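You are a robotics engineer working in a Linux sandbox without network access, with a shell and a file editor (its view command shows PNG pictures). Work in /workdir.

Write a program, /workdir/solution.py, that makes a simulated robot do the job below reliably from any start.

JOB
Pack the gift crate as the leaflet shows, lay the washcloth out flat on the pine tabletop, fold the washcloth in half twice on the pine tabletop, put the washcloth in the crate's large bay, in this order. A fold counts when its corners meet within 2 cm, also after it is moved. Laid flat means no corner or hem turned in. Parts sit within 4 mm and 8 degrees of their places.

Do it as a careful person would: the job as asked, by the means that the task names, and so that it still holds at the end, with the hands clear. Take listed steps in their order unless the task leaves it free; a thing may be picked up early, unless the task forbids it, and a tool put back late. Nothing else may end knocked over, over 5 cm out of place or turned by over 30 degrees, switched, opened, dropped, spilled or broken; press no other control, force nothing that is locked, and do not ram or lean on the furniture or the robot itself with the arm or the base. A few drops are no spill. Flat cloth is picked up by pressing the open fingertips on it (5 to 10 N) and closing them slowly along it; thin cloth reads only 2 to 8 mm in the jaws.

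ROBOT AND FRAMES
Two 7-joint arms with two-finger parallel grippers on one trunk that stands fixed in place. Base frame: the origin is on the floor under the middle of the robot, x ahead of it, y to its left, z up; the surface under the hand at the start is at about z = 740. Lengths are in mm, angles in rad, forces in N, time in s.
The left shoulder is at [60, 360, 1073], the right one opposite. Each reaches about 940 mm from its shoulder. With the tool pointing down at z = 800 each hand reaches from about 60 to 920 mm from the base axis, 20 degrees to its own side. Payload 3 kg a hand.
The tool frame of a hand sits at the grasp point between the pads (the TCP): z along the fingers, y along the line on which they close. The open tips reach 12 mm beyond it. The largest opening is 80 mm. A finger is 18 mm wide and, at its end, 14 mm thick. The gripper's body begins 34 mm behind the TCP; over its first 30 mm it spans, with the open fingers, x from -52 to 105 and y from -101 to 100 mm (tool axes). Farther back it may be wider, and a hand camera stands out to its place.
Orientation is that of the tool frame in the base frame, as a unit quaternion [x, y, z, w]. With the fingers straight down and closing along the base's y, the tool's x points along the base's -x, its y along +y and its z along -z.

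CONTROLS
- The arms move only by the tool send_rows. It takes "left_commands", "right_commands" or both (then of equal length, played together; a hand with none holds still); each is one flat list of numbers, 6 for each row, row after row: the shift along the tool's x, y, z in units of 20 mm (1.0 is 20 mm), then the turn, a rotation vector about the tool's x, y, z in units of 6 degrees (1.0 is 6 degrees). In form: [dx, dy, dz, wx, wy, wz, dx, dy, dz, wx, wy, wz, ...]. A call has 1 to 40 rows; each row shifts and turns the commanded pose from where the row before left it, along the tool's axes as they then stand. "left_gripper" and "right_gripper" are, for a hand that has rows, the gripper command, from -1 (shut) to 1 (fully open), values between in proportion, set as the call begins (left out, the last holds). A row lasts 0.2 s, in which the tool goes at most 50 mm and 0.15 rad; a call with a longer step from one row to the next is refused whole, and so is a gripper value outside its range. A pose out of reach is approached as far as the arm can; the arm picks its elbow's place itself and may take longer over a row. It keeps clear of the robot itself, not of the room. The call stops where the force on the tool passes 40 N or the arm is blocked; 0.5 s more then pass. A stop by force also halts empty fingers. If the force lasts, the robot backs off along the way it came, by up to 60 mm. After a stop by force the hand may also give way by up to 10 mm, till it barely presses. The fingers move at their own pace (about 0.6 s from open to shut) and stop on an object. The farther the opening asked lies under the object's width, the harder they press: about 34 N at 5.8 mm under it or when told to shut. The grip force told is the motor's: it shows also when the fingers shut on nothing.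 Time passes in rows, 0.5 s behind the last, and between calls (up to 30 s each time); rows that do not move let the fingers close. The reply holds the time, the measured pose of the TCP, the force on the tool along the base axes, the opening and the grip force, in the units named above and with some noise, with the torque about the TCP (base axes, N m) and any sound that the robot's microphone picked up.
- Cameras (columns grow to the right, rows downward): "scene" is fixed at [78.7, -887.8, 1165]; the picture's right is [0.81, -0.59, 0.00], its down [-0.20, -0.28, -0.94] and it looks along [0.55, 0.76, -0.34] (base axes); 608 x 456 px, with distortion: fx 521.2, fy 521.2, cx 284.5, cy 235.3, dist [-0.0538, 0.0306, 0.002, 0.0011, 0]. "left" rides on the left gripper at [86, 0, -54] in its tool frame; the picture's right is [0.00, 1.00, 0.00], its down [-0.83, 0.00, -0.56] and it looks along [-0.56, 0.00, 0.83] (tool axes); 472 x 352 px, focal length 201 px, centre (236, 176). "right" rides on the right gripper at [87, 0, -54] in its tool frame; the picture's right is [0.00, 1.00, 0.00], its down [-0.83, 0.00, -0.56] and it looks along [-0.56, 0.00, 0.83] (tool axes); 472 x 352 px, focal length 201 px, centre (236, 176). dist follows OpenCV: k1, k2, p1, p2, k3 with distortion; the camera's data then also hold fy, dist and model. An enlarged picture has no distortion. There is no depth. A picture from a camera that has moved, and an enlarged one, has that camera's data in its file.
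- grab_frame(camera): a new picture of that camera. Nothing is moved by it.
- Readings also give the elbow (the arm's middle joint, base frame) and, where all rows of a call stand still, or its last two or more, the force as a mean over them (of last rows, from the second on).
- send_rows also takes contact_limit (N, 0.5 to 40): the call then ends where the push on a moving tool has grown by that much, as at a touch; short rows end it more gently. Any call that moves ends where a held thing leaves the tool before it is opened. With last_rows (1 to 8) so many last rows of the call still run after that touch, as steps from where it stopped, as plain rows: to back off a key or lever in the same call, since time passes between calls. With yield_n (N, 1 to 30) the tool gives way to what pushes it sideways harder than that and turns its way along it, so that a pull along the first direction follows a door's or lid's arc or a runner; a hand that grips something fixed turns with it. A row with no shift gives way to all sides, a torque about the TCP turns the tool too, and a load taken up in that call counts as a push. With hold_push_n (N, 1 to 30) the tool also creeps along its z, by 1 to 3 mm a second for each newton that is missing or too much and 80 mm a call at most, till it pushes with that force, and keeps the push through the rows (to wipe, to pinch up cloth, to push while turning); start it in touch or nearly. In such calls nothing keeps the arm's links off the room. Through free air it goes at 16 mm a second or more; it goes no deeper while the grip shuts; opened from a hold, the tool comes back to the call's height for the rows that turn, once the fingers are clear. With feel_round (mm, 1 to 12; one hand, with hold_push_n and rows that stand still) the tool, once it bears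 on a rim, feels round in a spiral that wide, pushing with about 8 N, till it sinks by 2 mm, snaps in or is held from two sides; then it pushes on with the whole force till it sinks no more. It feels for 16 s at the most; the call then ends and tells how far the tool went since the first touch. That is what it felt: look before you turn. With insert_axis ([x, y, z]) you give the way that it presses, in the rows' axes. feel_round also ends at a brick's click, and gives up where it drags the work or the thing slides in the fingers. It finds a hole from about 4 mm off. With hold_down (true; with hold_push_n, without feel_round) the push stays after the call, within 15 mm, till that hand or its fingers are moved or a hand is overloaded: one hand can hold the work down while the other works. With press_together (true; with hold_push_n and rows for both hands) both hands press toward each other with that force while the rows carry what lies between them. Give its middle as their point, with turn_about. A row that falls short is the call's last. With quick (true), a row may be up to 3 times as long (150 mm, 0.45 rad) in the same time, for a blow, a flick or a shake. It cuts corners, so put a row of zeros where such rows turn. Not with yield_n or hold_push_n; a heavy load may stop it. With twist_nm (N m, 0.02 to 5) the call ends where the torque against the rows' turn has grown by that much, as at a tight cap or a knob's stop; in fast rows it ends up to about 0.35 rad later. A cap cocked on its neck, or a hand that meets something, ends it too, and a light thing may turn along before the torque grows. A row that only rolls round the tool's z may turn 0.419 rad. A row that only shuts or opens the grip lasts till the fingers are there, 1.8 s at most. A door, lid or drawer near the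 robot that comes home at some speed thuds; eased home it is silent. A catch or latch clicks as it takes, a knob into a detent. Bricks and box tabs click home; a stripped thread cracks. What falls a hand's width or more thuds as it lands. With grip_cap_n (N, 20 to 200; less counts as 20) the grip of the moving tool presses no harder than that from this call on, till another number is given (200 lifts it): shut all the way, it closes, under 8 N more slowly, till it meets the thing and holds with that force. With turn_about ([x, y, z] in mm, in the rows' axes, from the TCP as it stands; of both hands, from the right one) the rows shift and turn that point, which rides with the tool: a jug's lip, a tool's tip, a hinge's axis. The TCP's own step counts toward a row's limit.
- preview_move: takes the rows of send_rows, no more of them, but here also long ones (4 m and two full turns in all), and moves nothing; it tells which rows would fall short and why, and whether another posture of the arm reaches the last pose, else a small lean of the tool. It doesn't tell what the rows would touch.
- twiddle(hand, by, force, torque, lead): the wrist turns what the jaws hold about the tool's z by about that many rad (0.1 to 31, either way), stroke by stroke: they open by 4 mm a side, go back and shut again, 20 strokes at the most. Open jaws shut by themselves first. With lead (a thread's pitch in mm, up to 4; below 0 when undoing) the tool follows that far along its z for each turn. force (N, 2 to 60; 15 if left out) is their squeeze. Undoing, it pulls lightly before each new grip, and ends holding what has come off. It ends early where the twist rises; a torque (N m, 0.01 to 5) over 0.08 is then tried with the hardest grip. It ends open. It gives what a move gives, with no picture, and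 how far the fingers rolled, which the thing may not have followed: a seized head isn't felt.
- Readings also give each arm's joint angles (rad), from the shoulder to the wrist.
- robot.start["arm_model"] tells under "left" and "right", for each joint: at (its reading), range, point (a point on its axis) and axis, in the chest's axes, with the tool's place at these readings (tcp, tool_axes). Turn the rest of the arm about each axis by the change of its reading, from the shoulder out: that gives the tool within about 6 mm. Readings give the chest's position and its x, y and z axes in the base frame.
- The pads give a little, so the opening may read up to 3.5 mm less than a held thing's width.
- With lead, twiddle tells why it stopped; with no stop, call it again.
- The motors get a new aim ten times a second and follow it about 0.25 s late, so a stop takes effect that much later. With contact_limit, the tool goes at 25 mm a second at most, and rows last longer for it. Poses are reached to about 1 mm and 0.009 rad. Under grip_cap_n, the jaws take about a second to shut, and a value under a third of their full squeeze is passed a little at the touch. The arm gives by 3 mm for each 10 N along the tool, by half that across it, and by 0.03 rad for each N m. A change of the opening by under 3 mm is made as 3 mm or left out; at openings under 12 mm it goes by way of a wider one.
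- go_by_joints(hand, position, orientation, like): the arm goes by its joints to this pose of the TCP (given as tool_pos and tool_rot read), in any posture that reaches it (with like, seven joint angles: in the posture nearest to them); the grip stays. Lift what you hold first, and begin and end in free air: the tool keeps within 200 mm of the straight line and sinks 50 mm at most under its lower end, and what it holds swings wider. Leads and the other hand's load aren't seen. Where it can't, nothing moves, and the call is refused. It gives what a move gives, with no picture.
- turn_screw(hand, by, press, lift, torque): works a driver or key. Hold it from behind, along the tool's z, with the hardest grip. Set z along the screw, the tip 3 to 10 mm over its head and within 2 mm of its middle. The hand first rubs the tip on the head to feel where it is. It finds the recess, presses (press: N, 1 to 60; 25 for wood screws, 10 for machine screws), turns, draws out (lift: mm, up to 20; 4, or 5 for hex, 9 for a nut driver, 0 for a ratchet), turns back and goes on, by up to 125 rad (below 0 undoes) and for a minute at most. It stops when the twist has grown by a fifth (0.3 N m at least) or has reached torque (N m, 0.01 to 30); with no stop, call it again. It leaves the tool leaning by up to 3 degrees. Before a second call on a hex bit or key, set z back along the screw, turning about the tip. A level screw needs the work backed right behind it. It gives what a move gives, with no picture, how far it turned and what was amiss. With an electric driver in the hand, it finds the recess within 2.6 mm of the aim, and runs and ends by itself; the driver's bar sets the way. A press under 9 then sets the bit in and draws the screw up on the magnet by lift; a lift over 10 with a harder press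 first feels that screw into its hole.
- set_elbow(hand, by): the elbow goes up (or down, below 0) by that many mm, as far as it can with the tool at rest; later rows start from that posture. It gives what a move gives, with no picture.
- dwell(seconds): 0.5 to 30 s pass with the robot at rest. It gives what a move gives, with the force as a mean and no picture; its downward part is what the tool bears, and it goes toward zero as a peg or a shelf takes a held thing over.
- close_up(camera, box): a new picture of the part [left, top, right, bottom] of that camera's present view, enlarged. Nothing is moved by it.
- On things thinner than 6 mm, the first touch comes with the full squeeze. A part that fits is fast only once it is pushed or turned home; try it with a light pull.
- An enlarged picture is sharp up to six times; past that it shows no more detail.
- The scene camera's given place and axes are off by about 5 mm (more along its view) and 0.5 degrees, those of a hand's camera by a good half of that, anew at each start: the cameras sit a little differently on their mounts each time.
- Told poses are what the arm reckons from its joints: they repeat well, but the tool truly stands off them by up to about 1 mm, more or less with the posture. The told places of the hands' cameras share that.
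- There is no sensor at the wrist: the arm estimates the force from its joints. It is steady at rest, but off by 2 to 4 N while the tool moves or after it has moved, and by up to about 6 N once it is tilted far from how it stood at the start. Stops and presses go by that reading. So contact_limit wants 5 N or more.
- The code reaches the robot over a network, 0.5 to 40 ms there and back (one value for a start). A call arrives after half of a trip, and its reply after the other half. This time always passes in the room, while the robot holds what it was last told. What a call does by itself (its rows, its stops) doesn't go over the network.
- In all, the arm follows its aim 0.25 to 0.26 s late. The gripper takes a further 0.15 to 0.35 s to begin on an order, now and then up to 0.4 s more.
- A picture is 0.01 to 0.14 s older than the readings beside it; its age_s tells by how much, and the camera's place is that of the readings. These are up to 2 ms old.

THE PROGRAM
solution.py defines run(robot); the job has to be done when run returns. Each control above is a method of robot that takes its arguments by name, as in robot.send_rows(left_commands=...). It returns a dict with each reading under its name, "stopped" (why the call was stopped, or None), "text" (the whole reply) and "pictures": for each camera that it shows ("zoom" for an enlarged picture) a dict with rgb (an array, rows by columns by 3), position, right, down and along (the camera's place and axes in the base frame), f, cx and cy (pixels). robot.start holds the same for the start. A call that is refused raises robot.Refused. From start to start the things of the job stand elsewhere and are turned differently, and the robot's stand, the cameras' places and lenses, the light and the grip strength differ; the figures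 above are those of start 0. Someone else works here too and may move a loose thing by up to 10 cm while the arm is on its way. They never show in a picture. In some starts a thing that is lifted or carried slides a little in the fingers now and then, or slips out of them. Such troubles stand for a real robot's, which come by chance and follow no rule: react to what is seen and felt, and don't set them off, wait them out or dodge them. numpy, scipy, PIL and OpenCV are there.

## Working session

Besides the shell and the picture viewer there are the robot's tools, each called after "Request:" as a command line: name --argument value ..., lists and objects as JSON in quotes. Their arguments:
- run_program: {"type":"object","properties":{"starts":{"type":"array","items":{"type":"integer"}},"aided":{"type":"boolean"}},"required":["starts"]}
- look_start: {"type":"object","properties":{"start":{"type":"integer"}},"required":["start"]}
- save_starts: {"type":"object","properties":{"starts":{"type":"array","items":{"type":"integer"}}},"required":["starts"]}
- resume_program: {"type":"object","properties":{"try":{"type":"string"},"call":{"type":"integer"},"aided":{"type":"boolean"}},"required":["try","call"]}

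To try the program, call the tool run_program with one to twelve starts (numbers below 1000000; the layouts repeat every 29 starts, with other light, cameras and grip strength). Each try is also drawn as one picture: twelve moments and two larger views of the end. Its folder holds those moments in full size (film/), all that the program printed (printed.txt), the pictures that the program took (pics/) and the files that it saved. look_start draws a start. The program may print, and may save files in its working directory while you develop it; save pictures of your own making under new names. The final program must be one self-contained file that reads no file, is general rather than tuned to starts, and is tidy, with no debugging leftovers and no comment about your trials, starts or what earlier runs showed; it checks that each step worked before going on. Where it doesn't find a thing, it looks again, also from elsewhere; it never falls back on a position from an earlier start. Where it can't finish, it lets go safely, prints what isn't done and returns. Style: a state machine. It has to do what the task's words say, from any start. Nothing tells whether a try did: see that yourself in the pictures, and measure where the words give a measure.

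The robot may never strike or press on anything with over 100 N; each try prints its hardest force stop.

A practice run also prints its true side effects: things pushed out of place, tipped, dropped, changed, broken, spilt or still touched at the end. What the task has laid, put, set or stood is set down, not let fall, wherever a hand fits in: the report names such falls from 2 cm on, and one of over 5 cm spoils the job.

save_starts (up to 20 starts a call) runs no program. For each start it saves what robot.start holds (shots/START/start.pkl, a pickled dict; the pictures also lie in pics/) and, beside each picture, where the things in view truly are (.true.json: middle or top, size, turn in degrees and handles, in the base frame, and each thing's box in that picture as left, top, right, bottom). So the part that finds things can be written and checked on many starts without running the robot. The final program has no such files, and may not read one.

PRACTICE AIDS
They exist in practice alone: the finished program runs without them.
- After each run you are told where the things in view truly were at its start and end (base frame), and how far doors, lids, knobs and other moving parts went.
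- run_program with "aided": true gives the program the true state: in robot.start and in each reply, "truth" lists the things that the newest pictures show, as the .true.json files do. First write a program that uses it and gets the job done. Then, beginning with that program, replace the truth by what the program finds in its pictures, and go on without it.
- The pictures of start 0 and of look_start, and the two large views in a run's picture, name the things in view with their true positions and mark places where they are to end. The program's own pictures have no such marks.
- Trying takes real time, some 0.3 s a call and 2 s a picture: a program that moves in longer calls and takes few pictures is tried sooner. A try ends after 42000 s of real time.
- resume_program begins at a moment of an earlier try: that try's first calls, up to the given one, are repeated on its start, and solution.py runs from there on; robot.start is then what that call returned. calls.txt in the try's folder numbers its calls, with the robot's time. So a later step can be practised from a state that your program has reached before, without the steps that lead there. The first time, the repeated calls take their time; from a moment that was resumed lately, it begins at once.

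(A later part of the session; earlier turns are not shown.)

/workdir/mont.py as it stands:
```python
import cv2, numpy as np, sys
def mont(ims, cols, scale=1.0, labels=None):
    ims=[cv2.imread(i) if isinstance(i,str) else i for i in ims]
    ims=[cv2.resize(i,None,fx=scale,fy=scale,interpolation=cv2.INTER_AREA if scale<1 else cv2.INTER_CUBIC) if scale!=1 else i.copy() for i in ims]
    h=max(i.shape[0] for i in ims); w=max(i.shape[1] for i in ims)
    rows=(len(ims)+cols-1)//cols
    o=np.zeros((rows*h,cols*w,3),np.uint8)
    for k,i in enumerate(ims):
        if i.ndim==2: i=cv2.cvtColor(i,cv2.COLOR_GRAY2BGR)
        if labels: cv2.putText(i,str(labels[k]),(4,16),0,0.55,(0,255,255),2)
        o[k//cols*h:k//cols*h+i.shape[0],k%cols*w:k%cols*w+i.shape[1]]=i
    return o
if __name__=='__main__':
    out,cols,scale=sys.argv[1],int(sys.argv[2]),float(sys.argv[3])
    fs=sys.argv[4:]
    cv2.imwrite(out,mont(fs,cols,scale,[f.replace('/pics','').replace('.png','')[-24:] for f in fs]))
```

View /workdir/tmp/a.png

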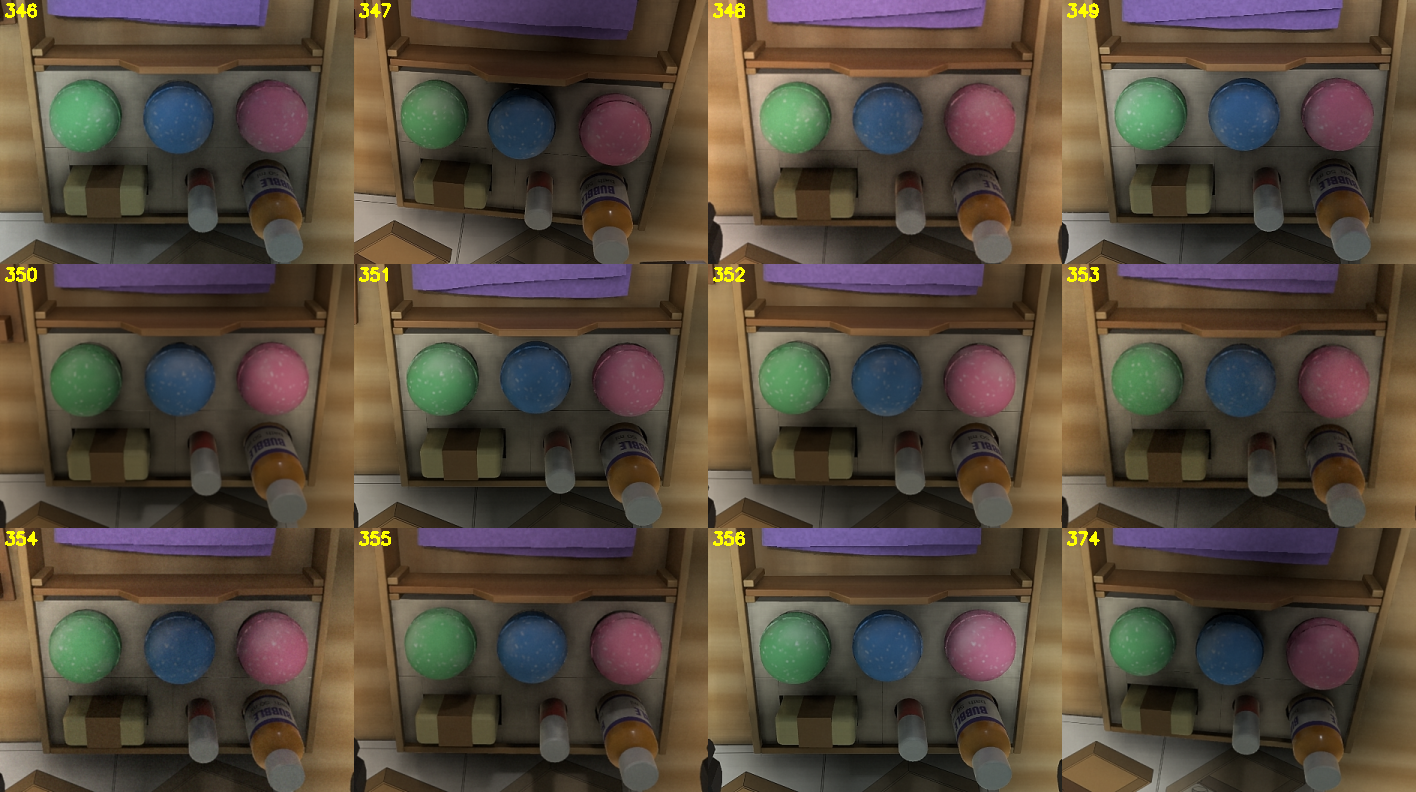

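View /workdir/runs/045_start346/film.png

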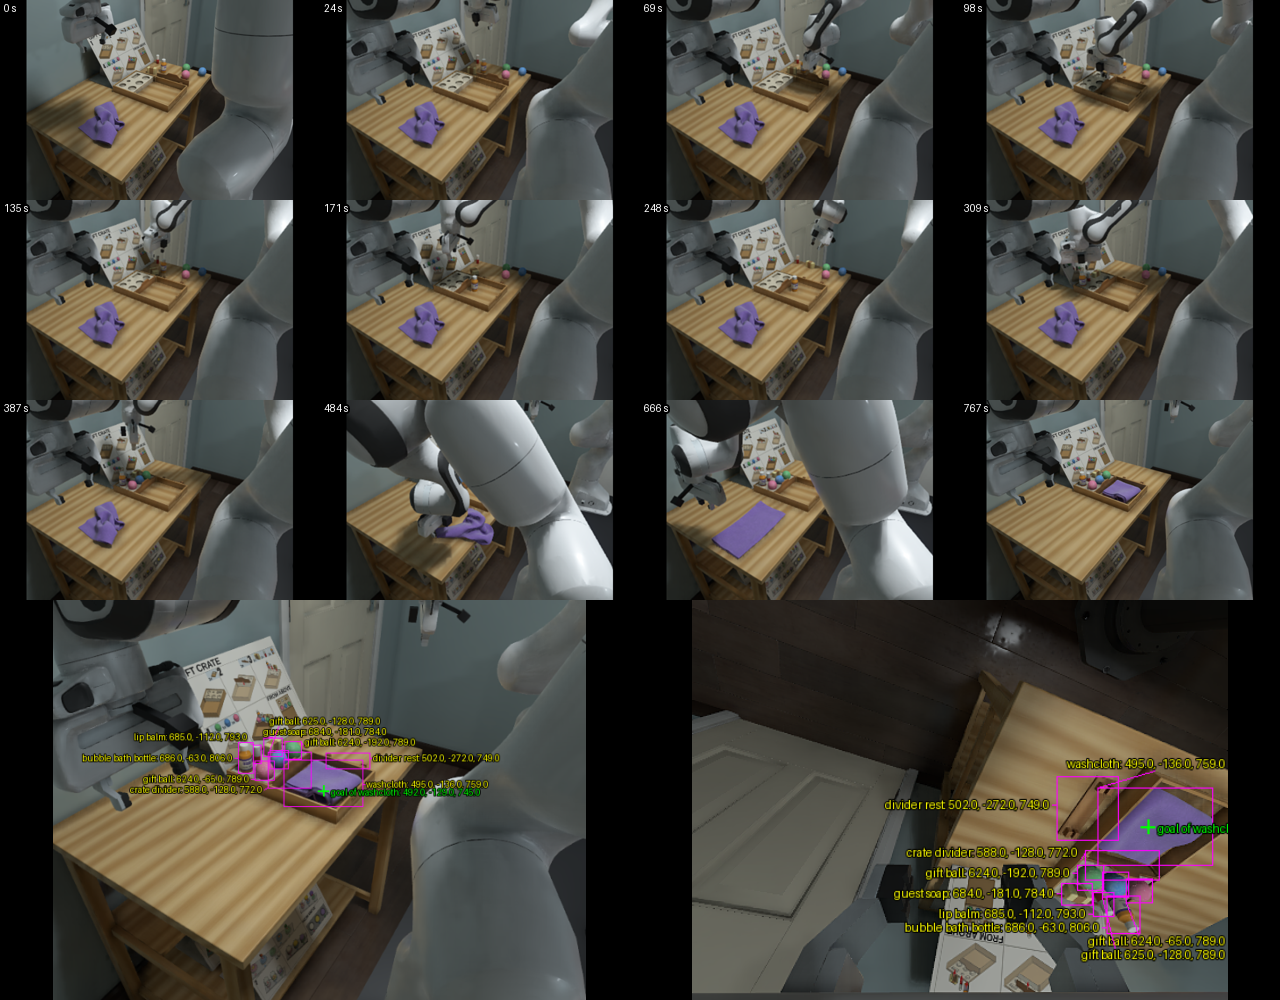

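Request:
run_program --starts '[357,358,361,362,363,365,367,368,369,371,372,373]'

```text
start 357: the program ran to its end; ended at 498 s after 251 calls; force stops 0; side effects: none; picture: runs/046_start357/film.png
truly, at the start (base frame, mm): crate divider middle [622.0, -169.0, 771.0], turned 0.0 degrees; bubble bath bottle middle [630.0, -266.0, 782.0], turned -10.0 degrees; lip balm middle [794.0, -242.0, 769.0], turned -160.0 degrees; guest soap middle [676.0, -326.0, 760.0], turned 5.0 degrees; gift ball middle [519.0, -344.0, 765.0], turned -90.0 degrees; gift ball middle [717.0, -261.0, 765.0], turned -46.0 degrees; gift ball middle [535.0, -274.0, 765.0], turned 160.0 degrees; washcloth middle [608.0, 291.0, 759.0], its own corners [[622.0, 379.0, 743.0], [547.0, 304.0, 743.0], [641.0, 116.0, 743.0], [710.0, 320.0, 744.0]], 37% lying open; pine tabletop top [748.0, 40.0, 740.0], turned -90.0 degrees; crate's large bay top [592.0, -25.0, 745.0], turned -90.0 degrees; divider rest middle [622.0, -169.0, 749.0], turned -90.0 degrees; pine gift crate middle [656.0, -25.0, 760.0], turned -90.0 degrees; leaflet middle [936.0, -157.0, 873.0], turned -90.0 degrees
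truly, at the end (base frame, mm): crate divider middle [687.0, -30.0, 772.0], turned 90.0 degrees; bubble bath bottle middle [782.0, 34.0, 806.0], turned -54.0 degrees; lip balm middle [784.0, -15.0, 793.0], turned -145.0 degrees; guest soap middle [782.0, -83.0, 784.0], turned 90.0 degrees; gift ball middle [722.0, 32.0, 789.0], turned -59.0 degrees; gift ball middle [723.0, -31.0, 789.0], turned -47.0 degrees; gift ball middle [722.0, -94.0, 789.0], turned -155.0 degrees; washcloth middle [589.0, -33.0, 758.0], its own corners [[662.0, 34.0, 754.0], [664.0, 31.0, 759.0], [653.0, 32.0, 766.0], [658.0, 32.0, 749.0]], 26% lying open; pine tabletop top [748.0, 40.0, 740.0], turned -90.0 degrees; crate's large bay top [590.0, -31.0, 745.0], turned -90.0 degrees
truly, parts that move: light switch rocker turns from -7 (shut) to 7 (open) degrees: 7 at the start, 7 to 7 on the way, 7 at the end
carry: the right hand was stopped on its way: stopped in row 12 (right hand): the held thing left the tool; the commanded pose is now the measured one
The job is done.

start 358: the program ran to its end; ended at 436 s after 219 calls; force stops 0; side effects: none; picture: runs/046_start358/film.png
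truly, at the start (base frame, mm): crate divider middle [581.0, -177.0, 771.0], turned -2.0 degrees; bubble bath bottle middle [695.0, -345.0, 782.0], turned 84.0 degrees; lip balm middle [737.0, -166.0, 769.0], turned -31.0 degrees; guest soap middle [575.0, -342.0, 760.0], turned 121.0 degrees; gift ball middle [487.0, -269.0, 765.0], turned 138.0 degrees; gift ball middle [619.0, -262.0, 765.0], turned -113.0 degrees; gift ball middle [435.0, -188.0, 765.0], turned -128.0 degrees; washcloth middle [620.0, 304.0, 760.0], its own corners [[668.0, 399.0, 743.0], [573.0, 339.0, 743.0], [583.0, 138.0, 743.0], [733.0, 281.0, 744.0]], 36% lying open; pine tabletop top [698.0, 40.0, 740.0], turned -90.0 degrees; crate's large bay top [542.0, -25.0, 745.0], turned -90.0 degrees; divider rest middle [581.0, -177.0, 749.0], turned -92.0 degrees; pine gift crate middle [606.0, -25.0, 760.0], turned -90.0 degrees; leaflet middle [882.0, -150.0, 873.0], turned -90.0 degrees
truly, at the end (base frame, mm): crate divider middle [638.0, -29.0, 772.0], turned -90.0 degrees; bubble bath bottle middle [735.0, 36.0, 806.0], turned 84.0 degrees; lip balm middle [736.0, -15.0, 793.0], turned -31.0 degrees; guest soap middle [733.0, -83.0, 784.0], turned 90.0 degrees; gift ball middle [675.0, 33.0, 789.0], turned -88.0 degrees; gift ball middle [673.0, -30.0, 789.0], turned -55.0 degrees; gift ball middle [673.0, -94.0, 789.0], turned -114.0 degrees; washcloth middle [545.0, -31.0, 758.0], its own corners [[617.0, 39.0, 754.0], [619.0, 34.0, 760.0], [610.0, 34.0, 766.0], [615.0, 35.0, 749.0]], 28% lying open; pine tabletop top [698.0, 40.0, 740.0], turned -90.0 degrees; crate's large bay top [542.0, -29.0, 745.0], turned -90.0 degrees
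truly, parts that move: light switch rocker turns from -7 (shut) to 7 (open) degrees: 7 at the start, 7 to 7 on the way, 7 at the end
The job is done.

start 361: the program ran to its end; ended at 464 s after 227 calls; force stops 0; side effects: none; picture: runs/046_start361/film.png
truly, at the start (base frame, mm): crate divider middle [709.0, -216.0, 771.0], turned 1.0 degrees; bubble bath bottle middle [548.0, -234.0, 782.0], turned 6.0 degrees; lip balm middle [466.0, -395.0, 769.0], turned -38.0 degrees; guest soap middle [538.0, -307.0, 760.0], turned -90.0 degrees; gift ball middle [523.0, -393.0, 765.0], turned -84.0 degrees; gift ball middle [758.0, -309.0, 765.0], turned 123.0 degrees; gift ball middle [475.0, -242.0, 765.0], turned -166.0 degrees; washcloth middle [716.0, 263.0, 760.0], its own corners [[741.0, 347.0, 743.0], [656.0, 281.0, 744.0], [731.0, 89.0, 743.0], [823.0, 279.0, 743.0]], 36% lying open; pine tabletop top [748.0, -10.0, 740.0], turned -90.0 degrees; crate's large bay top [592.0, -75.0, 745.0], turned -90.0 degrees; divider rest middle [709.0, -216.0, 749.0], turned -89.0 degrees; pine gift crate middle [656.0, -75.0, 760.0], turned -90.0 degrees
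truly, at the end (base frame, mm): crate divider middle [687.0, -79.0, 772.0], turned 90.0 degrees; bubble bath bottle middle [782.0, -13.0, 806.0], turned 35.0 degrees; lip balm middle [783.0, -63.0, 793.0], turned -157.0 degrees; guest soap middle [782.0, -131.0, 784.0], turned 90.0 degrees; gift ball middle [721.0, -16.0, 789.0], turned -53.0 degrees; gift ball middle [721.0, -79.0, 789.0], turned 123.0 degrees; gift ball middle [722.0, -142.0, 789.0], turned -136.0 degrees; washcloth middle [590.0, -83.0, 758.0], its own corners [[661.0, -17.0, 754.0], [666.0, -22.0, 759.0], [658.0, -18.0, 766.0], [660.0, -18.0, 749.0]], 26% lying open; pine tabletop top [748.0, -10.0, 740.0], turned -90.0 degrees; crate's large bay top [590.0, -79.0, 745.0], turned -90.0 degrees
The job is done.

start 362: the program ran to its end; ended at 534 s after 261 calls; force stops 0; side effects: none; picture: runs/046_start362/film.png
truly, at the start (base frame, mm): crate divider middle [693.0, -186.0, 771.0], turned 0.0 degrees; bubble bath bottle middle [716.0, -275.0, 782.0], turned 66.0 degrees; lip balm middle [571.0, -158.0, 769.0], turned 84.0 degrees; guest soap middle [849.0, -340.0, 760.0], turned 101.0 degrees; gift ball middle [638.0, -289.0, 765.0], turned -86.0 degrees; gift ball middle [827.0, -249.0, 765.0], turned 129.0 degrees; gift ball middle [559.0, -255.0, 765.0], turned -77.0 degrees; washcloth middle [726.0, 301.0, 759.0], its own corners [[738.0, 395.0, 743.0], [663.0, 314.0, 743.0], [757.0, 129.0, 743.0], [835.0, 338.0, 744.0]], 38% lying open; pine tabletop top [798.0, 40.0, 740.0], turned -90.0 degrees; crate's large bay top [642.0, -25.0, 745.0], turned -90.0 degrees
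truly, at the end (base frame, mm): crate divider middle [736.0, -30.0, 772.0], turned -90.0 degrees; bubble bath bottle middle [830.0, 35.0, 806.0], turned 126.0 degrees; lip balm middle [831.0, -15.0, 793.0], turned -171.0 degrees; guest soap middle [832.0, -82.0, 784.0], turned 90.0 degrees; gift ball middle [772.0, 33.0, 789.0], turned -86.0 degrees; gift ball middle [772.0, -31.0, 789.0], turned 129.0 degrees; gift ball middle [773.0, -95.0, 789.0], turned -77.0 degrees; washcloth middle [640.0, -37.0, 758.0], its own corners [[711.0, 30.0, 754.0], [713.0, 29.0, 760.0], [706.0, 31.0, 766.0], [710.0, 27.0, 749.0]], 27% lying open; pine tabletop top [798.0, 40.0, 740.0], turned -90.0 degrees; crate's large bay top [639.0, -31.0, 745.0], turned -90.0 degrees
truly, parts that move: light switch rocker turns from -7 (shut) to 7 (open) degrees: 7 at the start, 7 to 7 on the way, 7 at the end
pick: the divider is not where it was
pick: the divider is not where it was
The job is done.

start 363: the program ran to its end; ended at 582 s after 275 calls; force stops 0; side effects: none; picture: runs/046_start363/film.png
truly, at the start (base frame, mm): crate divider middle [701.0, -72.0, 771.0], turned -6.0 degrees; bubble bath bottle middle [739.0, -204.0, 782.0], turned 50.0 degrees; lip balm middle [652.0, -136.0, 769.0], turned -178.0 degrees; guest soap middle [831.0, -220.0, 760.0], turned 45.0 degrees; gift ball middle [540.0, -236.0, 765.0], turned -83.0 degrees; gift ball middle [660.0, -220.0, 765.0], turned -6.0 degrees; gift ball middle [823.0, -139.0, 765.0], turned -85.0 degrees; washcloth middle [686.0, 403.0, 759.0], its own corners [[700.0, 491.0, 743.0], [626.0, 417.0, 743.0], [715.0, 228.0, 743.0], [791.0, 433.0, 744.0]], 37% lying open; pine tabletop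 top [798.0, 140.0, 740.0], turned -90.0 degrees; crate's large bay top [641.0, 75.0, 745.0], turned -90.0 degrees
truly, at the end (base frame, mm): crate divider middle [738.0, 68.0, 772.0], turned 90.0 degrees; bubble bath bottle middle [833.0, 133.0, 806.0], turned 142.0 degrees; lip balm middle [834.0, 84.0, 793.0], turned -178.0 degrees; guest soap middle [835.0, 16.0, 784.0], turned -90.0 degrees; gift ball middle [774.0, 131.0, 789.0], turned -68.0 degrees; gift ball middle [773.0, 67.0, 789.0], turned -111.0 degrees; gift ball middle [773.0, 5.0, 789.0], turned -55.0 degrees; washcloth middle [643.0, 64.0, 758.0], its own corners [[710.0, 137.0, 755.0], [717.0, 129.0, 758.0], [707.0, 131.0, 765.0], [709.0, 136.0, 749.0]], 27% lying open; pine tabletop top [798.0, 140.0, 740.0], turned -90.0 degrees; crate's large bay top [642.0, 69.0, 745.0], turned -90.0 degrees
truly, parts that move: light switch rocker turns from -7 (shut) to 7 (open) degrees: 7 at the start, 7 to 7 on the way, 7 at the end
carry: the crate does not show where it was
The job is done.

start 365: the program ran to its end; ended at 478 s after 243 calls; force stops 0; side effects: none; picture: runs/046_start365/film.png
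truly, at the start (base frame, mm): crate divider middle [648.0, -135.0, 771.0], turned 0.0 degrees; bubble bath bottle middle [492.0, -120.0, 782.0], turned 166.0 degrees; lip balm middle [469.0, -240.0, 769.0], turned -8.0 degrees; guest soap middle [775.0, -225.0, 760.0], turned -158.0 degrees; gift ball middle [534.0, -292.0, 765.0], turned -165.0 degrees; gift ball middle [688.0, -262.0, 765.0], turned 90.0 degrees; gift ball middle [579.0, -207.0, 765.0], turned -136.0 degrees; washcloth middle [667.0, 382.0, 758.0], its own corners [[654.0, 479.0, 743.0], [603.0, 389.0, 743.0], [716.0, 218.0, 743.0], [765.0, 442.0, 745.0]], 37% lying open; pine tabletop top [748.0, 90.0, 740.0], turned -90.0 degrees; crate's large bay top [591.0, 25.0, 745.0], turned -90.0 degrees; divider rest middle [648.0, -135.0, 749.0], turned -90.0 degrees; pine gift crate middle [656.0, 25.0, 760.0], turned -90.0 degrees
truly, at the end (base frame, mm): crate divider middle [687.0, 21.0, 772.0], turned 90.0 degrees; bubble bath bottle middle [784.0, 85.0, 806.0], turned 150.0 degrees; lip balm middle [783.0, 36.0, 793.0], turned 66.0 degrees; guest soap middle [783.0, -32.0, 784.0], turned -90.0 degrees; gift ball middle [724.0, 83.0, 789.0], turned -51.0 degrees; gift ball middle [723.0, 20.0, 789.0], turned 105.0 degrees; gift ball middle [723.0, -43.0, 789.0], turned -107.0 degrees; washcloth middle [589.0, 18.0, 758.0], its own corners [[662.0, 83.0, 754.0], [665.0, 82.0, 760.0], [655.0, 83.0, 766.0], [659.0, 82.0, 749.0]], 26% lying open; pine tabletop top [748.0, 90.0, 740.0], turned -90.0 degrees; crate's large bay top [591.0, 21.0, 745.0], turned -90.0 degrees
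truly, parts that move: light switch rocker turns from -7 (shut) to 7 (open) degrees: 7 at the start, 7 to 7 on the way, 7 at the end
pick: the pink ball is not where it was
The job is done.

start 367: the program ran to its end; ended at 445 s after 219 calls; force stops 0; side effects: none; picture: runs/046_start367/film.png
truly, at the start (base frame, mm): crate divider middle [555.0, -279.0, 771.0], turned 2.0 degrees; bubble bath bottle middle [670.0, -378.0, 782.0], turned -34.0 degrees; lip balm middle [590.0, -462.0, 769.0], turned -118.0 degrees; guest soap middle [591.0, -394.0, 760.0], turned -118.0 degrees; gift ball middle [406.0, -326.0, 765.0], turned -111.0 degrees; gift ball middle [513.0, -360.0, 765.0], turned -90.0 degrees; gift ball middle [427.0, -423.0, 765.0], turned 38.0 degrees; washcloth middle [569.0, 198.0, 759.0], its own corners [[593.0, 291.0, 743.0], [508.0, 222.0, 743.0], [576.0, 22.0, 743.0], [677.0, 213.0, 743.0]], 37% lying open; pine tabletop top [648.0, -60.0, 740.0], turned -90.0 degrees; crate's large bay top [492.0, -125.0, 745.0], turned -90.0 degrees; pine gift crate middle [556.0, -125.0, 760.0], turned -90.0 degrees
truly, at the end (base frame, mm): crate divider middle [588.0, -129.0, 772.0], turned 90.0 degrees; bubble bath bottle middle [684.0, -63.0, 806.0], turned -19.0 degrees; lip balm middle [686.0, -112.0, 793.0], turned -120.0 degrees; guest soap middle [683.0, -180.0, 784.0], turned 90.0 degrees; gift ball middle [625.0, -66.0, 789.0], turned -50.0 degrees; gift ball middle [626.0, -128.0, 789.0], turned 44.0 degrees; gift ball middle [625.0, -191.0, 789.0], turned 37.0 degrees; washcloth middle [493.0, -135.0, 758.0], its own corners [[566.0, -67.0, 754.0], [567.0, -66.0, 760.0], [553.0, -65.0, 766.0],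 [563.0, -70.0, 749.0]], 27% lying open; pine tabletop top [648.0, -60.0, 740.0], turned -90.0 degrees; crate's large bay top [492.0, -129.0, 745.0], turned -90.0 degrees; divider rest middle [555.0, -279.0, 749.0], turned -88.0 degrees
truly, parts that move: light switch rocker turns from -7 (shut) to 7 (open) degrees: 7 at the start, 7 to 7 on the way, 7 at the end
The job is done.

start 368: the program ran to its end; ended at 442 s after 219 calls; force stops 0; side effects: none; picture: runs/046_start368/film.png
truly, at the start (base frame, mm): crate divider middle [663.0, -287.0, 771.0], turned -6.0 degrees; bubble bath bottle middle [560.0, -464.0, 782.0], turned -176.0 degrees; lip balm middle [799.0, -423.0, 769.0], turned -144.0 degrees; guest soap middle [756.0, -442.0, 760.0], turned 94.0 degrees; gift ball middle [496.0, -437.0, 765.0], turned -81.0 degrees; gift ball middle [693.0, -361.0, 765.0], turned 157.0 degrees; gift ball middle [592.0, -367.0, 765.0], turned -123.0 degrees; washcloth middle [627.0, 188.0, 759.0], its own corners [[599.0, 282.0, 743.0], [563.0, 175.0, 743.0], [728.0, 41.0, 743.0], [714.0, 265.0, 744.0]], 38% lying open; pine tabletop top [748.0, -60.0, 740.0], turned -90.0 degrees; crate's large bay top [592.0, -125.0, 745.0], turned -90.0 degrees
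truly, at the end (base frame, mm): crate divider middle [688.0, -130.0, 772.0], turned -90.0 degrees; bubble bath bottle middle [785.0, -65.0, 806.0], turned -176.0 degrees; lip balm middle [785.0, -115.0, 793.0], turned -144.0 degrees; guest soap middle [783.0, -183.0, 784.0], turned 90.0 degrees; gift ball middle [725.0, -67.0, 789.0], turned -35.0 degrees; gift ball middle [724.0, -131.0, 789.0], turned 158.0 degrees; gift ball middle [723.0, -193.0, 789.0], turned -167.0 degrees; washcloth middle [593.0, -134.0, 759.0], its own corners [[663.0, -67.0, 754.0], [666.0, -67.0, 760.0], [657.0, -64.0, 765.0], [660.0, -68.0, 749.0]], 26% lying open; pine tabletop top [748.0, -60.0, 740.0], turned -90.0 degrees; crate's large bay top [591.0, -130.0, 745.0], turned -90.0 degrees
truly, parts that move: light switch rocker turns from -7 (shut) to 7 (open) degrees: 7 at the start, 7 to 7 on the way, 7 at the end
The job is done.

start 369: the program ran to its end; ended at 501 s after 245 calls; force stops 0; side effects: none; picture: runs/046_start369/film.png
truly, at the start (base frame, mm): crate divider middle [698.0, -173.0, 771.0], turned 3.0 degrees; bubble bath bottle middle [743.0, -251.0, 782.0], turned 89.0 degrees; lip balm middle [683.0, -350.0, 769.0], turned 87.0 degrees; guest soap middle [750.0, -326.0, 760.0], turned -20.0 degrees; gift ball middle [586.0, -357.0, 765.0], turned 97.0 degrees; gift ball middle [542.0, -185.0, 765.0], turned -24.0 degrees; gift ball middle [643.0, -276.0, 765.0], turned 36.0 degrees; washcloth middle [645.0, 293.0, 761.0], its own corners [[677.0, 384.0, 743.0], [592.0, 316.0, 743.0], [641.0, 119.0, 747.0], [760.0, 308.0, 744.0]], 33% lying open; pine tabletop top [798.0, 40.0, 740.0], turned -90.0 degrees; crate's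 large bay top [642.0, -25.0, 745.0], turned -90.0 degrees; divider rest middle [698.0, -173.0, 749.0], turned -87.0 degrees; pine gift crate middle [706.0, -25.0, 760.0], turned -90.0 degrees
truly, at the end (base frame, mm): crate divider middle [738.0, -30.0, 772.0], turned 90.0 degrees; bubble bath bottle middle [834.0, 34.0, 806.0], turned -162.0 degrees; lip balm middle [834.0, -16.0, 793.0], turned -33.0 degrees; guest soap middle [834.0, -84.0, 784.0], turned 90.0 degrees; gift ball middle [775.0, 32.0, 789.0], turned 90.0 degrees; gift ball middle [772.0, -32.0, 789.0], turned -96.0 degrees; gift ball middle [773.0, -94.0, 789.0], turned 86.0 degrees; washcloth middle [645.0, -34.0, 758.0], its own corners [[718.0, 32.0, 754.0], [722.0, 30.0, 760.0], [713.0, 32.0, 769.0], [715.0, 31.0, 749.0]], 27% lying open; pine tabletop top [798.0, 40.0, 740.0], turned -90.0 degrees; crate's large bay top [641.0, -30.0, 745.0], turned -90.0 degrees
The job is done.

start 371: the program ran to its end; ended at 444 s after 221 calls; force stops 0; side effects: none; picture: runs/046_start371/film.png
truly, at the start (base frame, mm): crate divider middle [644.0, -129.0, 771.0], turned 10.0 degrees; bubble bath bottle middle [773.0, -299.0, 782.0], turned -147.0 degrees; lip balm middle [771.0, -243.0, 769.0], turned -123.0 degrees; guest soap middle [671.0, -297.0, 760.0], turned -154.0 degrees; gift ball middle [548.0, -236.0, 765.0], turned -75.0 degrees; gift ball middle [698.0, -227.0, 765.0], turned -77.0 degrees; gift ball middle [497.0, -138.0, 765.0], turned 46.0 degrees; washcloth middle [678.0, 342.0, 760.0], its own corners [[706.0, 434.0, 743.0], [620.0, 367.0, 743.0], [685.0, 169.0, 743.0], [788.0, 355.0, 744.0]], 34% lying open; pine tabletop top [748.0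, 90.0, 740.0], turned -90.0 degrees; crate's large bay top [592.0, 25.0, 745.0], turned -90.0 degrees; divider rest middle [644.0, -129.0, 749.0], turned -80.0 degrees; pine gift crate middle [656.0, 25.0, 760.0], turned -90.0 degrees
truly, at the end (base frame, mm): crate divider middle [688.0, 21.0, 772.0], turned 90.0 degrees; bubble bath bottle middle [784.0, 88.0, 806.0], turned -131.0 degrees; lip balm middle [784.0, 38.0, 793.0], turned -79.0 degrees; guest soap middle [785.0, -31.0, 784.0], turned -90.0 degrees; gift ball middle [726.0, 85.0, 789.0], turned 45.0 degrees; gift ball middle [725.0, 21.0, 789.0], turned -76.0 degrees; gift ball middle [724.0, -41.0, 789.0], turned 61.0 degrees; washcloth middle [592.0, 18.0, 758.0], its own corners [[665.0, 83.0, 754.0], [666.0, 83.0, 760.0], [658.0, 85.0, 766.0], [663.0, 83.0, 749.0]], 27% lying open; pine tabletop top [748.0, 90.0, 740.0], turned -90.0 degrees; crate's large bay top [592.0, 22.0, 745.0], turned -90.0 degrees
truly, parts that move: light switch rocker turns from -7 (shut) to 7 (open) degrees: 7 at the start, 7 to 7 on the way, 7 at the end
The job is done.

start 372: the program ran to its end; ended at 742 s after 357 calls; force stops 0; side effects: none; picture: runs/046_start372/film.png
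truly, at the start (base frame, mm): crate divider middle [720.0, -229.0, 771.0], turned -5.0 degrees; bubble bath bottle middle [694.0, -306.0, 782.0], turned -41.0 degrees; lip balm middle [762.0, -344.0, 769.0], turned 35.0 degrees; guest soap middle [545.0, -245.0, 760.0], turned 24.0 degrees; gift ball middle [510.0, -401.0, 765.0], turned -90.0 degrees; gift ball middle [616.0, -321.0, 765.0], turned -159.0 degrees; gift ball middle [532.0, -318.0, 765.0], turned -135.0 degrees; washcloth middle [662.0, 244.0, 759.0], its own corners [[683.0, 337.0, 744.0], [599.0, 265.0, 743.0], [686.0, 71.0, 743.0], [771.0, 261.0, 743.0]], 37% lying open; pine tabletop top [748.0, -10.0, 740.0], turned -90.0 degrees; crate's large bay top [592.0, -75.0, 745.0], turned -90.0 degrees; pine gift crate middle [656.0, -75.0, 760.0], turned -90.0 degrees; divider rest middle [720.0, -229.0, 749.0], turned -95.0 degrees
truly, at the end (base frame, mm): crate divider middle [688.0, -80.0, 772.0], turned -90.0 degrees; bubble bath bottle middle [783.0, -15.0, 806.0], turned -41.0 degrees; lip balm middle [785.0, -66.0, 793.0], turned -84.0 degrees; guest soap middle [783.0, -133.0, 784.0], turned 90.0 degrees; gift ball middle [724.0, -19.0, 789.0], turned -46.0 degrees; gift ball middle [725.0, -81.0, 789.0], turned 51.0 degrees; gift ball middle [723.0, -144.0, 789.0], turned -90.0 degrees; washcloth middle [598.0, -83.0, 760.0], its own corners [[663.0, -10.0, 755.0], [668.0, -15.0, 759.0], [667.0, -19.0, 769.0], [662.0, -11.0, 749.0]], 27% lying open; pine tabletop top [748.0, -10.0, 740.0], turned -90.0 degrees; crate's large bay top [591.0, -80.0, 745.0], turned -90.0 degrees
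truly, parts that move: light switch rocker turns from -7 (shut) to 7 (open) degrees: 7 at the start, 7 to 7 on the way, 7 at the end
pick: the soap is not firmly in the jaws
spread: the left hand has no proper hold of the washcloth
spread: the hands cannot both get at the hem
spread: it did not work to lay the washcloth flat
The job is done.

start 373: the program ran to its end; ended at 532 s after 250 calls; force stops 0; side effects: none; picture: runs/046_start373/film.png
truly, at the start (base frame, mm): crate divider middle [707.0, -83.0, 771.0], turned 7.0 degrees; bubble bath bottle middle [780.0, -170.0, 782.0], turned 39.0 degrees; lip balm middle [724.0, -251.0, 769.0], turned -149.0 degrees; guest soap middle [528.0, -244.0, 760.0], turned -17.0 degrees; gift ball middle [632.0, -190.0, 765.0], turned 36.0 degrees; gift ball middle [714.0, -165.0, 765.0], turned -172.0 degrees; gift ball middle [522.0, -101.0, 765.0], turned 149.0 degrees; washcloth middle [696.0, 398.0, 757.0], its own corners [[725.0, 491.0, 743.0], [634.0, 425.0, 743.0], [693.0, 222.0, 743.0], [820.0, 410.0, 743.0]], 41% lying open; pine tabletop top [798.0, 140.0, 740.0], turned -90.0 degrees; crate's large bay top [641.0, 75.0, 745.0], turned -90.0 degrees; divider rest middle [707.0, -83.0, 749.0], turned -83.0 degrees; pine gift crate middle [706.0, 75.0, 760.0], turned -90.0 degrees
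truly, at the end (base frame, mm): crate divider middle [737.0, 73.0, 772.0], turned 90.0 degrees; bubble bath bottle middle [834.0, 139.0, 806.0], turned 39.0 degrees; lip balm middle [834.0, 88.0, 793.0], turned -179.0 degrees; guest soap middle [833.0, 20.0, 784.0], turned 90.0 degrees; gift ball middle [775.0, 136.0, 789.0], turned 96.0 degrees; gift ball middle [773.0, 71.0, 789.0], turned -53.0 degrees; gift ball middle [772.0, 8.0, 789.0], turned 88.0 degrees; washcloth middle [639.0, 66.0, 758.0], its own corners [[712.0, 132.0, 754.0], [717.0, 129.0, 759.0], [707.0, 132.0, 766.0], [710.0, 132.0, 749.0]], 27% lying open; pine tabletop top [798.0, 140.0, 740.0], turned -90.0 degrees; crate's large bay top [641.0, 72.0, 745.0], turned -90.0 degrees
truly, parts that move: light switch rocker turns from -7 (shut) to 7 (open) degrees: 7 at the start, 7 to 7 on the way, 7 at the end
The job is done.
```

```bash
cd /workdir && python3 - <<'E'
import numpy as np
C={357:[[662,34,754],[664,31,759],[653,32,766],[658,32,749]],358:[[617,39,754],[619,34,760],[610,34,766],[615,35,749]],361:[[661,-17,754],[666,-22,759],[658,-18,766],[660,-18,749]],362:[[711,30,754],[713,29,760],[706,31,766],[710,27,749]],363:[[710,137,755],[717,129,758],[707,131,765],[709,136,749]],365:[[662,83,754],[665,82,760],[655,83,766],[659,82,749]],367:[[566,-67,754],[567,-66,760],[553,-65,766],[563,-70,749]],368:[[663,-67,754],[666,-67,760],[657,-64,765],[660,-68,749]],369:[[718,32,754],[722,30,760],[713,32,769],[715,31,749]],371:[[665,83,754],[666,83,760],[658,85,766],[663,83,749]],372:[[663,-10,755],[668,-15,759],[667,-19,769],[662,-11,749]],373:[[712,132,754],[717,129,759],[707,132,766],[710,132,749]]}
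for s,c in C.items():
    c=np.array(c,float); d=c[:,None]-c
    print(s,'planar %.1f'%np.linalg.norm(d[...,:2],axis=-1).max(),'3D %.1f'%np.linalg.norm(d,axis=-1).max())
import glob,cv2,sys
from mont import mont
ims=[];lab=[]
for d in sorted(glob.glob('/workdir/runs/046_*')):
    f=sorted(glob.glob(d+'/pics/*_zoom.png'),key=lambda x:int(x.split('/')[-1].split('_')[0]))
    ims.append(cv2.imread(f[-1])); lab.append(d[-3:])
cv2.imwrite('/workdir/tmp/a.png',mont(ims,4,0.75,lab))
E
cmp solution.py tmp/sol_045.py && echo same; grep -n -i "open(\|pickle\|truth\|debug\|start [0-9]\|trial run\|TODO" solution.py | head; grep -n "print(" solution.py
```

```text
357 planar 11.0 3D 17.7
358 planar 9.0 3D 17.7
361 planar 8.9 3D 17.1
362 planar 7.3 3D 17.9
363 planar 10.6 3D 16.9
365 planar 10.0 3D 17.5
367 planar 14.0 3D 20.3
368 planar 9.5 3D 16.8
369 planar 9.2 3D 20.1
371 planar 8.2 3D 17.8
372 planar 9.8 3D 22.1
373 planar 10.4 3D 17.3
same
1694:    def is_open(self):
2057:            if shape.is_flat() and self.table.holds(shape.line).all() or not shape.is_open():
2059:        if shape.is_open():
2200:                print(f"{state.__name__}: {trouble}")
2205:        print("Not done: " + ", ".join(undone) if undone else "The job is done.")
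```

View /workdir/tmp/a.png

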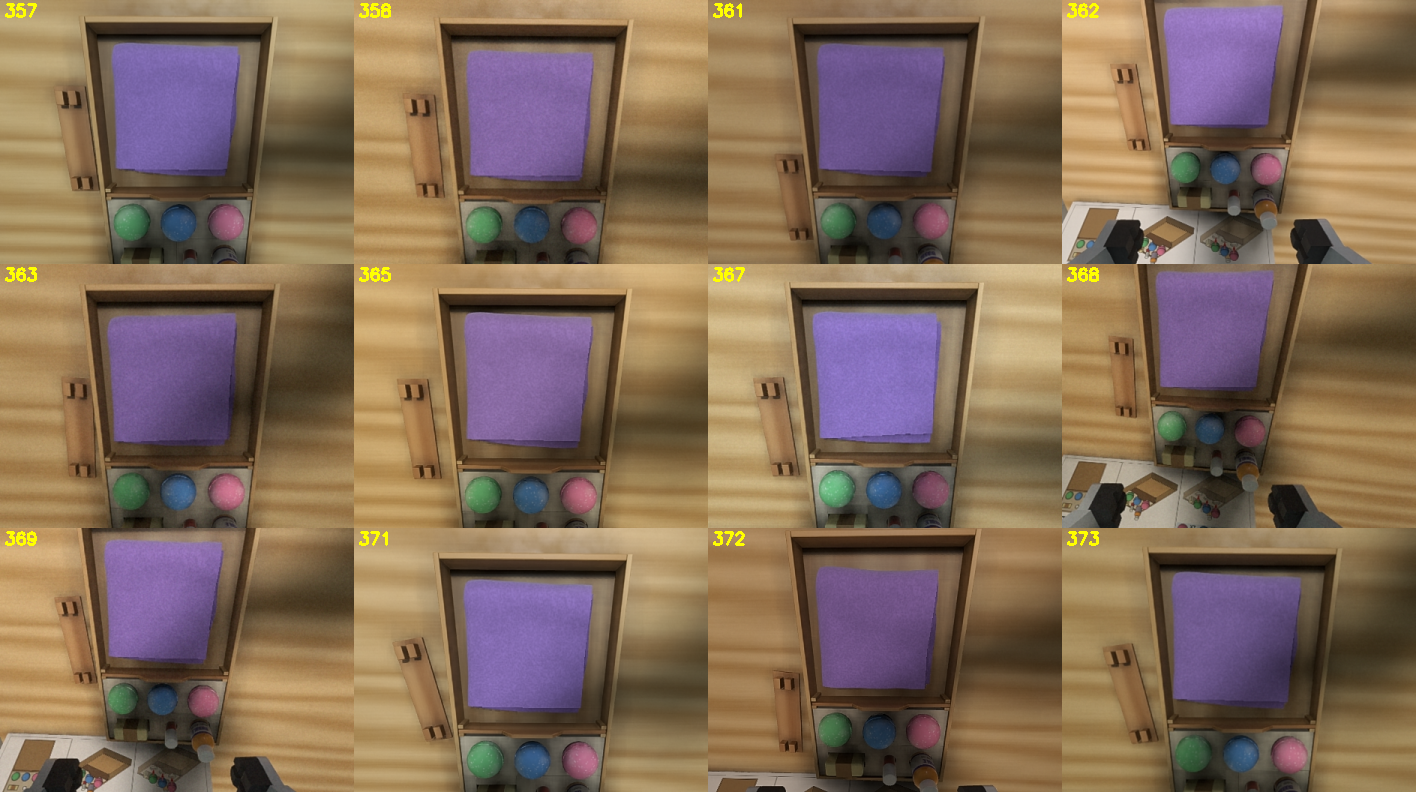

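```bash
cd /workdir; cat dev/s1.sh; cat dev/v7.py; cat dev/hook.py | sed -n 1,80p; ls runs | cut -d_ -f1 | uniq -c | tail -22 | tr '\n' ' '
```

```text
#!/bin/bash
for d in runs/$1_*; do echo "${d#*start}: $(grep -E '^(FLAT|FOLD2|TWIST|BAY|[a-z_]+: )' $d/printed.txt | sed 's/ top [0-9.]*//; s/: it did not work.*/!/; s/a move with the washcloth//; s/; the commanded.*//' | tr '\n' '|' | cut -c1-${2:-300})"; done
def cloth_only(J):
    def skip():
        for p in J.scene.parts: p.packed=True
        J.confirm("pack the crate"); J.scene.park("right"); return J.spread
    skip.__name__='skip'; J.find_parts=skip
def time_limit(J,t):
    f=J.free_hands
    def free_hands(): return J.give_up if J.arms.now['time']>t else f()
    J.free_hands=free_hands
def variant(J,n):
    cloth_only(J); time_limit(J,330)

np.set_printoptions(precision=1,suppress=True,linewidth=170,legacy='1.25')
import functools,traceback
def _wrap(cls,name,after=None,before=None):
    f=getattr(cls,name)
    @functools.wraps(f)
    def g(s,*a,**k):
        if before: before(s,*a)
        r=f(s,*a,**k)
        if after: after(s,r,*a)
        return r
    setattr(cls,name,g)
def side(R,c,r=190):
    v=View(R.start['pictures']['scene']); px=v.pixels(c); s=r*v.f/np.linalg.norm(c-v.pos)
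    try: R.close_up(camera='scene',box=[int(max(0,px[0]-s)),int(max(0,px[1]-s*.75)),int(min(607,px[0]+s)),int(min(455,px[1]+s*.75))])
    except R.Refused: pass
_O=[]
def cloth_log(R,tag,pic=True):
    t=R.truth.get('washcloth')
    if not t: return
    if pic: side(R,np.array(t['centre']),170); t=R.truth['washcloth']
    c=np.array(t['own_corners'])
    if tag=='FOLD1' or not _O:   # second FOLD1 = after the turn
        o=np.argsort(c[:,1]); _O[:]=sorted(o[:2],key=lambda i:c[i,2])+sorted(o[2:],key=lambda i:-c[i,2])
    c=c[_O]; I=lambda a:str(np.round(a).astype(int).tolist()).replace(' ','')
    if tag=='FOLD1': print(tag,I(c[1]-c[0]),I(c[2]-c[3]),'top',t['top_z']-740)
    elif tag=='FLAT': print(tag,t['lies_open'],t['top_z']-740)
    else: print(tag,I(c[1:]-c[0]),'max %.0f'%np.linalg.norm(c[:,None,:2]-c[:,:2],axis=2).max(),'top',t['top_z']-740)
_wrap(Packer,'plan',lambda s,r:print('PLAN',*((r.part.name,type(r.part).__name__,r.hand,r.pitch,r.width,round(r.take.yaw),'->',round(r.leave.yaw),round(r.leave.lean@heading(r.leave.yaw)),r.final,r.goal) if r else ())))
_wrap(Scene,'examine',lambda s,r,p:print('EXAM',p.name,getattr(p.posture,'tilt',0)//1,p.spot))
_wrap(Packer,'lower',lambda s,r,*a:print('DEPTH',s.move.part.name,round(r,1)))
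_wrap(Part,'measure',lambda s,r,*a:print('  meas',s.name,a[1],r[0],round(r[1],2)))
_wrap(Part,'shows_at',lambda s,r,*a:print('  shows',s.name,round(float(r),2)))
_wrap(Crate,'measure',lambda s,r,*a:print('  crate',r[0],round(r[1],2)))
_wrap(Crate,'calibrate',lambda s,r,*a:print('CAL',r[0],r[1][:3],np.degrees(r[1][3:]),round(r[2],2)))
_wrap(Scene,'sight_left_edge',lambda s,r,*a:print('BOUNDS',np.array(list(vars(s.table).values())+list(vars(s.leaflet).values()))))
_wrap(Cloth,'survey',lambda s,r,*a:print('SHAPE %.2f'%(r.area/SIDE**2),r.sides().round(),r.misses(r.quad()).round()))
_wrap(Cloth,'corner_at',lambda s,r,*a:print('  corner',r))
_wrap(Folder,"view_bay",lambda s,r,*a:print("INBAY %.2f"%(r.area/SIDE**2),r.sides().round(),r.misses(r.quad()).round(),s.in_bay(r)))
_wrap(Cloth,'check_hold',before=lambda s,hands,*a:print('HOLD',[s.arms.gap(h) for h in hands]))
_wrap(Cloth,'grip_faces',before=lambda s,x,n:n==4 and cloth_log(s.arms.robot,'TWIST',False))
_wrap(Job,'confirm',before=lambda s,step,*a:Job.STEPS.index(step) and cloth_log(s.robot,(0,'FLAT','FOLD1','FOLD2','BAY')[Job.STEPS.index(step)]))
def variant(J,n): pass
def run(robot):
    try:
        J=Job(Tracer(robot)); variant(J,_start_no()); J.run()
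    except Exception: print('CRASH',traceback.format_exc())
    finally: print('CPU',round(_tm.process_time())); _pad()
     12 025      12 026       8 027       9 028       8 029      12 030      12 031      12 032      12 033       1 034       1 035       1 036       1 037       1 038      12 039      12 040       8 041       8 042      12 043      12 044      12 045      12 046 
```

```bash
cd /workdir && cat src/g_shape.py | sed -n 1,149p
```

```text
# ---------------------------------------------------------------- seeing the washcloth

SIDE = 297.0        # of the washcloth


def fit_line(points):
    """A point on the line through the points, its direction from the first to the last, and their scatter."""
    middle = points.mean(0)
    _, spread, axes = np.linalg.svd(points - middle, full_matrices=False)
    return middle, axes[0] * np.sign(axes[0] @ (points[-1] - points[0]) or 1.0), spread[1] / np.sqrt(len(points))


def crossing(a, b):
    return a[0] + a[1] * np.linalg.lstsq(np.column_stack([a[1], -b[1]]), b[0] - a[0], rcond=None)[0][0]


class Corner:
    """A tip of the outline. `flaw` is small for a corner of the cloth that lies free, large for the end of a crease."""

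    def __init__(self, shape, index, arm=34):
        before, after = (fit_line(shape.line.take(index + side * np.arange(5, arm), 0, mode="wrap"))
                         for side in (-1, 1))
        self.angle = (bearing(before[1]) - bearing(after[1])) % 360
        self.inward = bearing(after[1]) + self.angle / 2
        blunt = np.linalg.norm(shape.line - crossing(before, after), axis=1).min()
        self.tip = crossing(before, after) if blunt < 5 else shape.line[index]
        fan = self.tip + np.arange(14, 40, 2.0)[:, None, None] * heading(self.inward + np.linspace(-25, 25, 9)).T
        uneven = shape.grid.read(shape.shade, fan).std()
        self.flaw = abs(self.angle - 90) / 15 + (before[2] + after[2]) / 0.8 + blunt / 2 + uneven / 0.03


class Shape:
    """The washcloth's outline on the table, counter-clockwise in steps of a millimetre."""
    CREASE_END = 156.0      # the bluntest angle that a crease makes with a hem

    def __init__(self, view, white, grid, height=3.0):
        points = grid.level(height)
        purple = view.sample(points, colours(view, white)["purple"]) * view.shows(points)
        labels, count = ndimage.label(ndimage.gaussian_filter(purple, 1.0) > 0.5)
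        sizes = np.bincount(labels.ravel())[1:] * grid.step ** 2
        if not count or sizes.max() < 0.05 * SIDE ** 2:
            raise Trouble("the washcloth is not to be seen")
        mask = ndimage.binary_fill_holes(labels == 1 + np.argmax(sizes))
        self.grid, self.shade = grid, view.sample(points, tones(view, 1.5)[..., 0])
        self.area, self.middle = mask.sum() * grid.step ** 2, grid.xy[mask].mean(0)
        line = grid.to_table(cv2.findContours(np.uint8(mask), cv2.RETR_EXTERNAL, cv2.CHAIN_APPROX_NONE)[0][0][:, 0])
        line = ndimage.gaussian_filter1d(line, 1.5, axis=0, mode="wrap")
        run = np.r_[0.0, np.cumsum(np.linalg.norm(np.diff(line, axis=0), axis=1))]
        self.line = np.column_stack([np.interp(np.arange(run[-1]), run, column) for column in line.T])

    def corners(self, bluntest=140.0):
        """The tips of the outline, in its order."""
        bulge = np.roll(self.line, -14, 0) - self.line, np.roll(self.line, 14, 0) - self.line
        ways = [np.degrees(np.arctan2(arm[:, 1], arm[:, 0])) for arm in bulge]
        angle = (ways[1] - ways[0]) % 360
        tips = (angle < bluntest) & (angle == ndimage.minimum_filter1d(angle, 51, mode="wrap"))
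        return [Corner(self, index) for index in np.flatnonzero(tips)]

    def quad(self):
        """The four corners of straight sides laid along the outline: near right, far right, far left, near left."""
        box = cv2.boxPoints(cv2.minAreaRect(np.float32(self.line))).astype(float)
        box = box[np.argsort([bearing(corner - box.mean(0)) for corner in box])]
        sides = []
        for a, b in zip(box, np.roll(box, -1, 0)):
            marks = np.linspace(a, b, 50)[6:-6]
            sides.append(fit_line(self.line[np.linalg.norm(self.line - marks[:, None], axis=2).argmin(1)]))
        return np.array([crossing(sides[k - 1], sides[k]) for k in range(4)])

    def misses(self, points):
        """How far the points lie from the outline."""
        return np.linalg.norm(self.line - np.asarray(points)[:, None], axis=2).min(1)

    def corner_near(self, xy, fussiness=0.0):
        """The nearest tip, where each unit of its flaw counts as so many millimetres."""
        return min(self.corners(), key=lambda corner: np.linalg.norm(corner.tip - xy) + fussiness * corner.flaw,
                   default=None)

    def tips(self):
        """The corners of the quad, each moved onto the outline's own tip if there is one close by."""
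        found = [(xy, self.corner_near(xy)) for xy in self.quad()]
        return np.array([corner.tip if corner and np.linalg.norm(corner.tip - xy) < 16 else xy for xy, corner in found])

    def sides(self):
        """The lengths of the right, far, left and near side."""
        return np.linalg.norm(np.roll(self.quad(), -1, 0) - self.quad(), axis=1)

    def is_crumpled(self):
        return self.area < 0.6 * SIDE ** 2

    def is_open(self):
        """Whether all four corners are out, though there may still be a ridge."""
        return self.area > 0.85 * SIDE ** 2 and self.misses(self.quad()).max() < 17

    def is_oblong(self, depth, width, least, most, blunt=13.0):
        """Whether it has four corners, and sides that differ from these by no less and no more than told."""
        over = self.sides() - (depth, width, depth, width)
        return (self.misses(self.quad()).max() < blunt and least < over.min() and over.max() < most
                and abs(self.area - depth * width) < 0.035 * SIDE ** 2)

    def is_flat(self):
        return self.is_oblong(SIDE, SIDE, -11, 15)

    def is_strip(self):
        return self.is_oblong(SIDE / 2, SIDE, -26, 13, 19)      # the crease's ends may curl up

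    def is_packet(self, play=0.0):
        return self.is_oblong(SIDE / 2, SIDE / 2, -20 - play, 17 + play, 19)

    def best_pair(self, cost, bluntest=140.0):
        """The two tips for the right hand and the left that cost least. Little cloth should lie beyond their line."""
        def total(pair):
            right, left = pair
            span, facing = np.linalg.norm(left.tip - right.tip), bearing(left.tip - right.tip) - 90
            beyond = np.max((self.line - right.tip) @ heading(facing))
            flaws = min(right.flaw, 7.0) + min(left.flaw, 7.0)
            return cost(right, left, span) + flaws + beyond / 20 + abs(wrap(facing)) / 60

        pairs = list(itertools.permutations(self.corners(bluntest), 2))
        if not pairs:
            raise Trouble("no two corners of the washcloth show")
        return min(pairs, key=total)

    def slack_hem(self):
        """The likeliest ends of one hem in a heap, best with the right hand's end the outermost on that side."""
        return self.best_pair(lambda right, left, span: min(right.tip[1] - self.line[:, 1].min(), 60.0) / 10
                              + 20 * (not 130 < span < SIDE + 20))

    def taut_hem(self, failed):
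        """Two tips about a hem's length apart, other than the `failed` ones. Even a crease's end brings more out."""
        def cost(right, left, span):
            again = bool(failed) and all(np.linalg.norm(corner.tip - xy) < 75
                                         for corner, xy in zip((right, left), failed))
            return max((SIDE - span) / 6, (span - SIDE) / 12) + 8 * again + 20 * (span > SIDE + 50)

        return self.best_pair(cost, self.CREASE_END)

    def pair_near(self, places):
        """The two tips that lie about at these places, and about as far apart."""
        def cost(right, left, span):
            return (np.linalg.norm([right.tip, left.tip] - places, axis=1).sum() / 25
                    + abs(span - np.linalg.norm(places[1] - places[0])) / 12)

        return self.best_pair(cost, self.CREASE_END)

    def shows_whole_hem(self, failed):
        right, left = self.taut_hem(failed)
        return abs(np.linalg.norm(left.tip - right.tip) - SIDE) < 30 and self.area > 0.42 * SIDE ** 2
```

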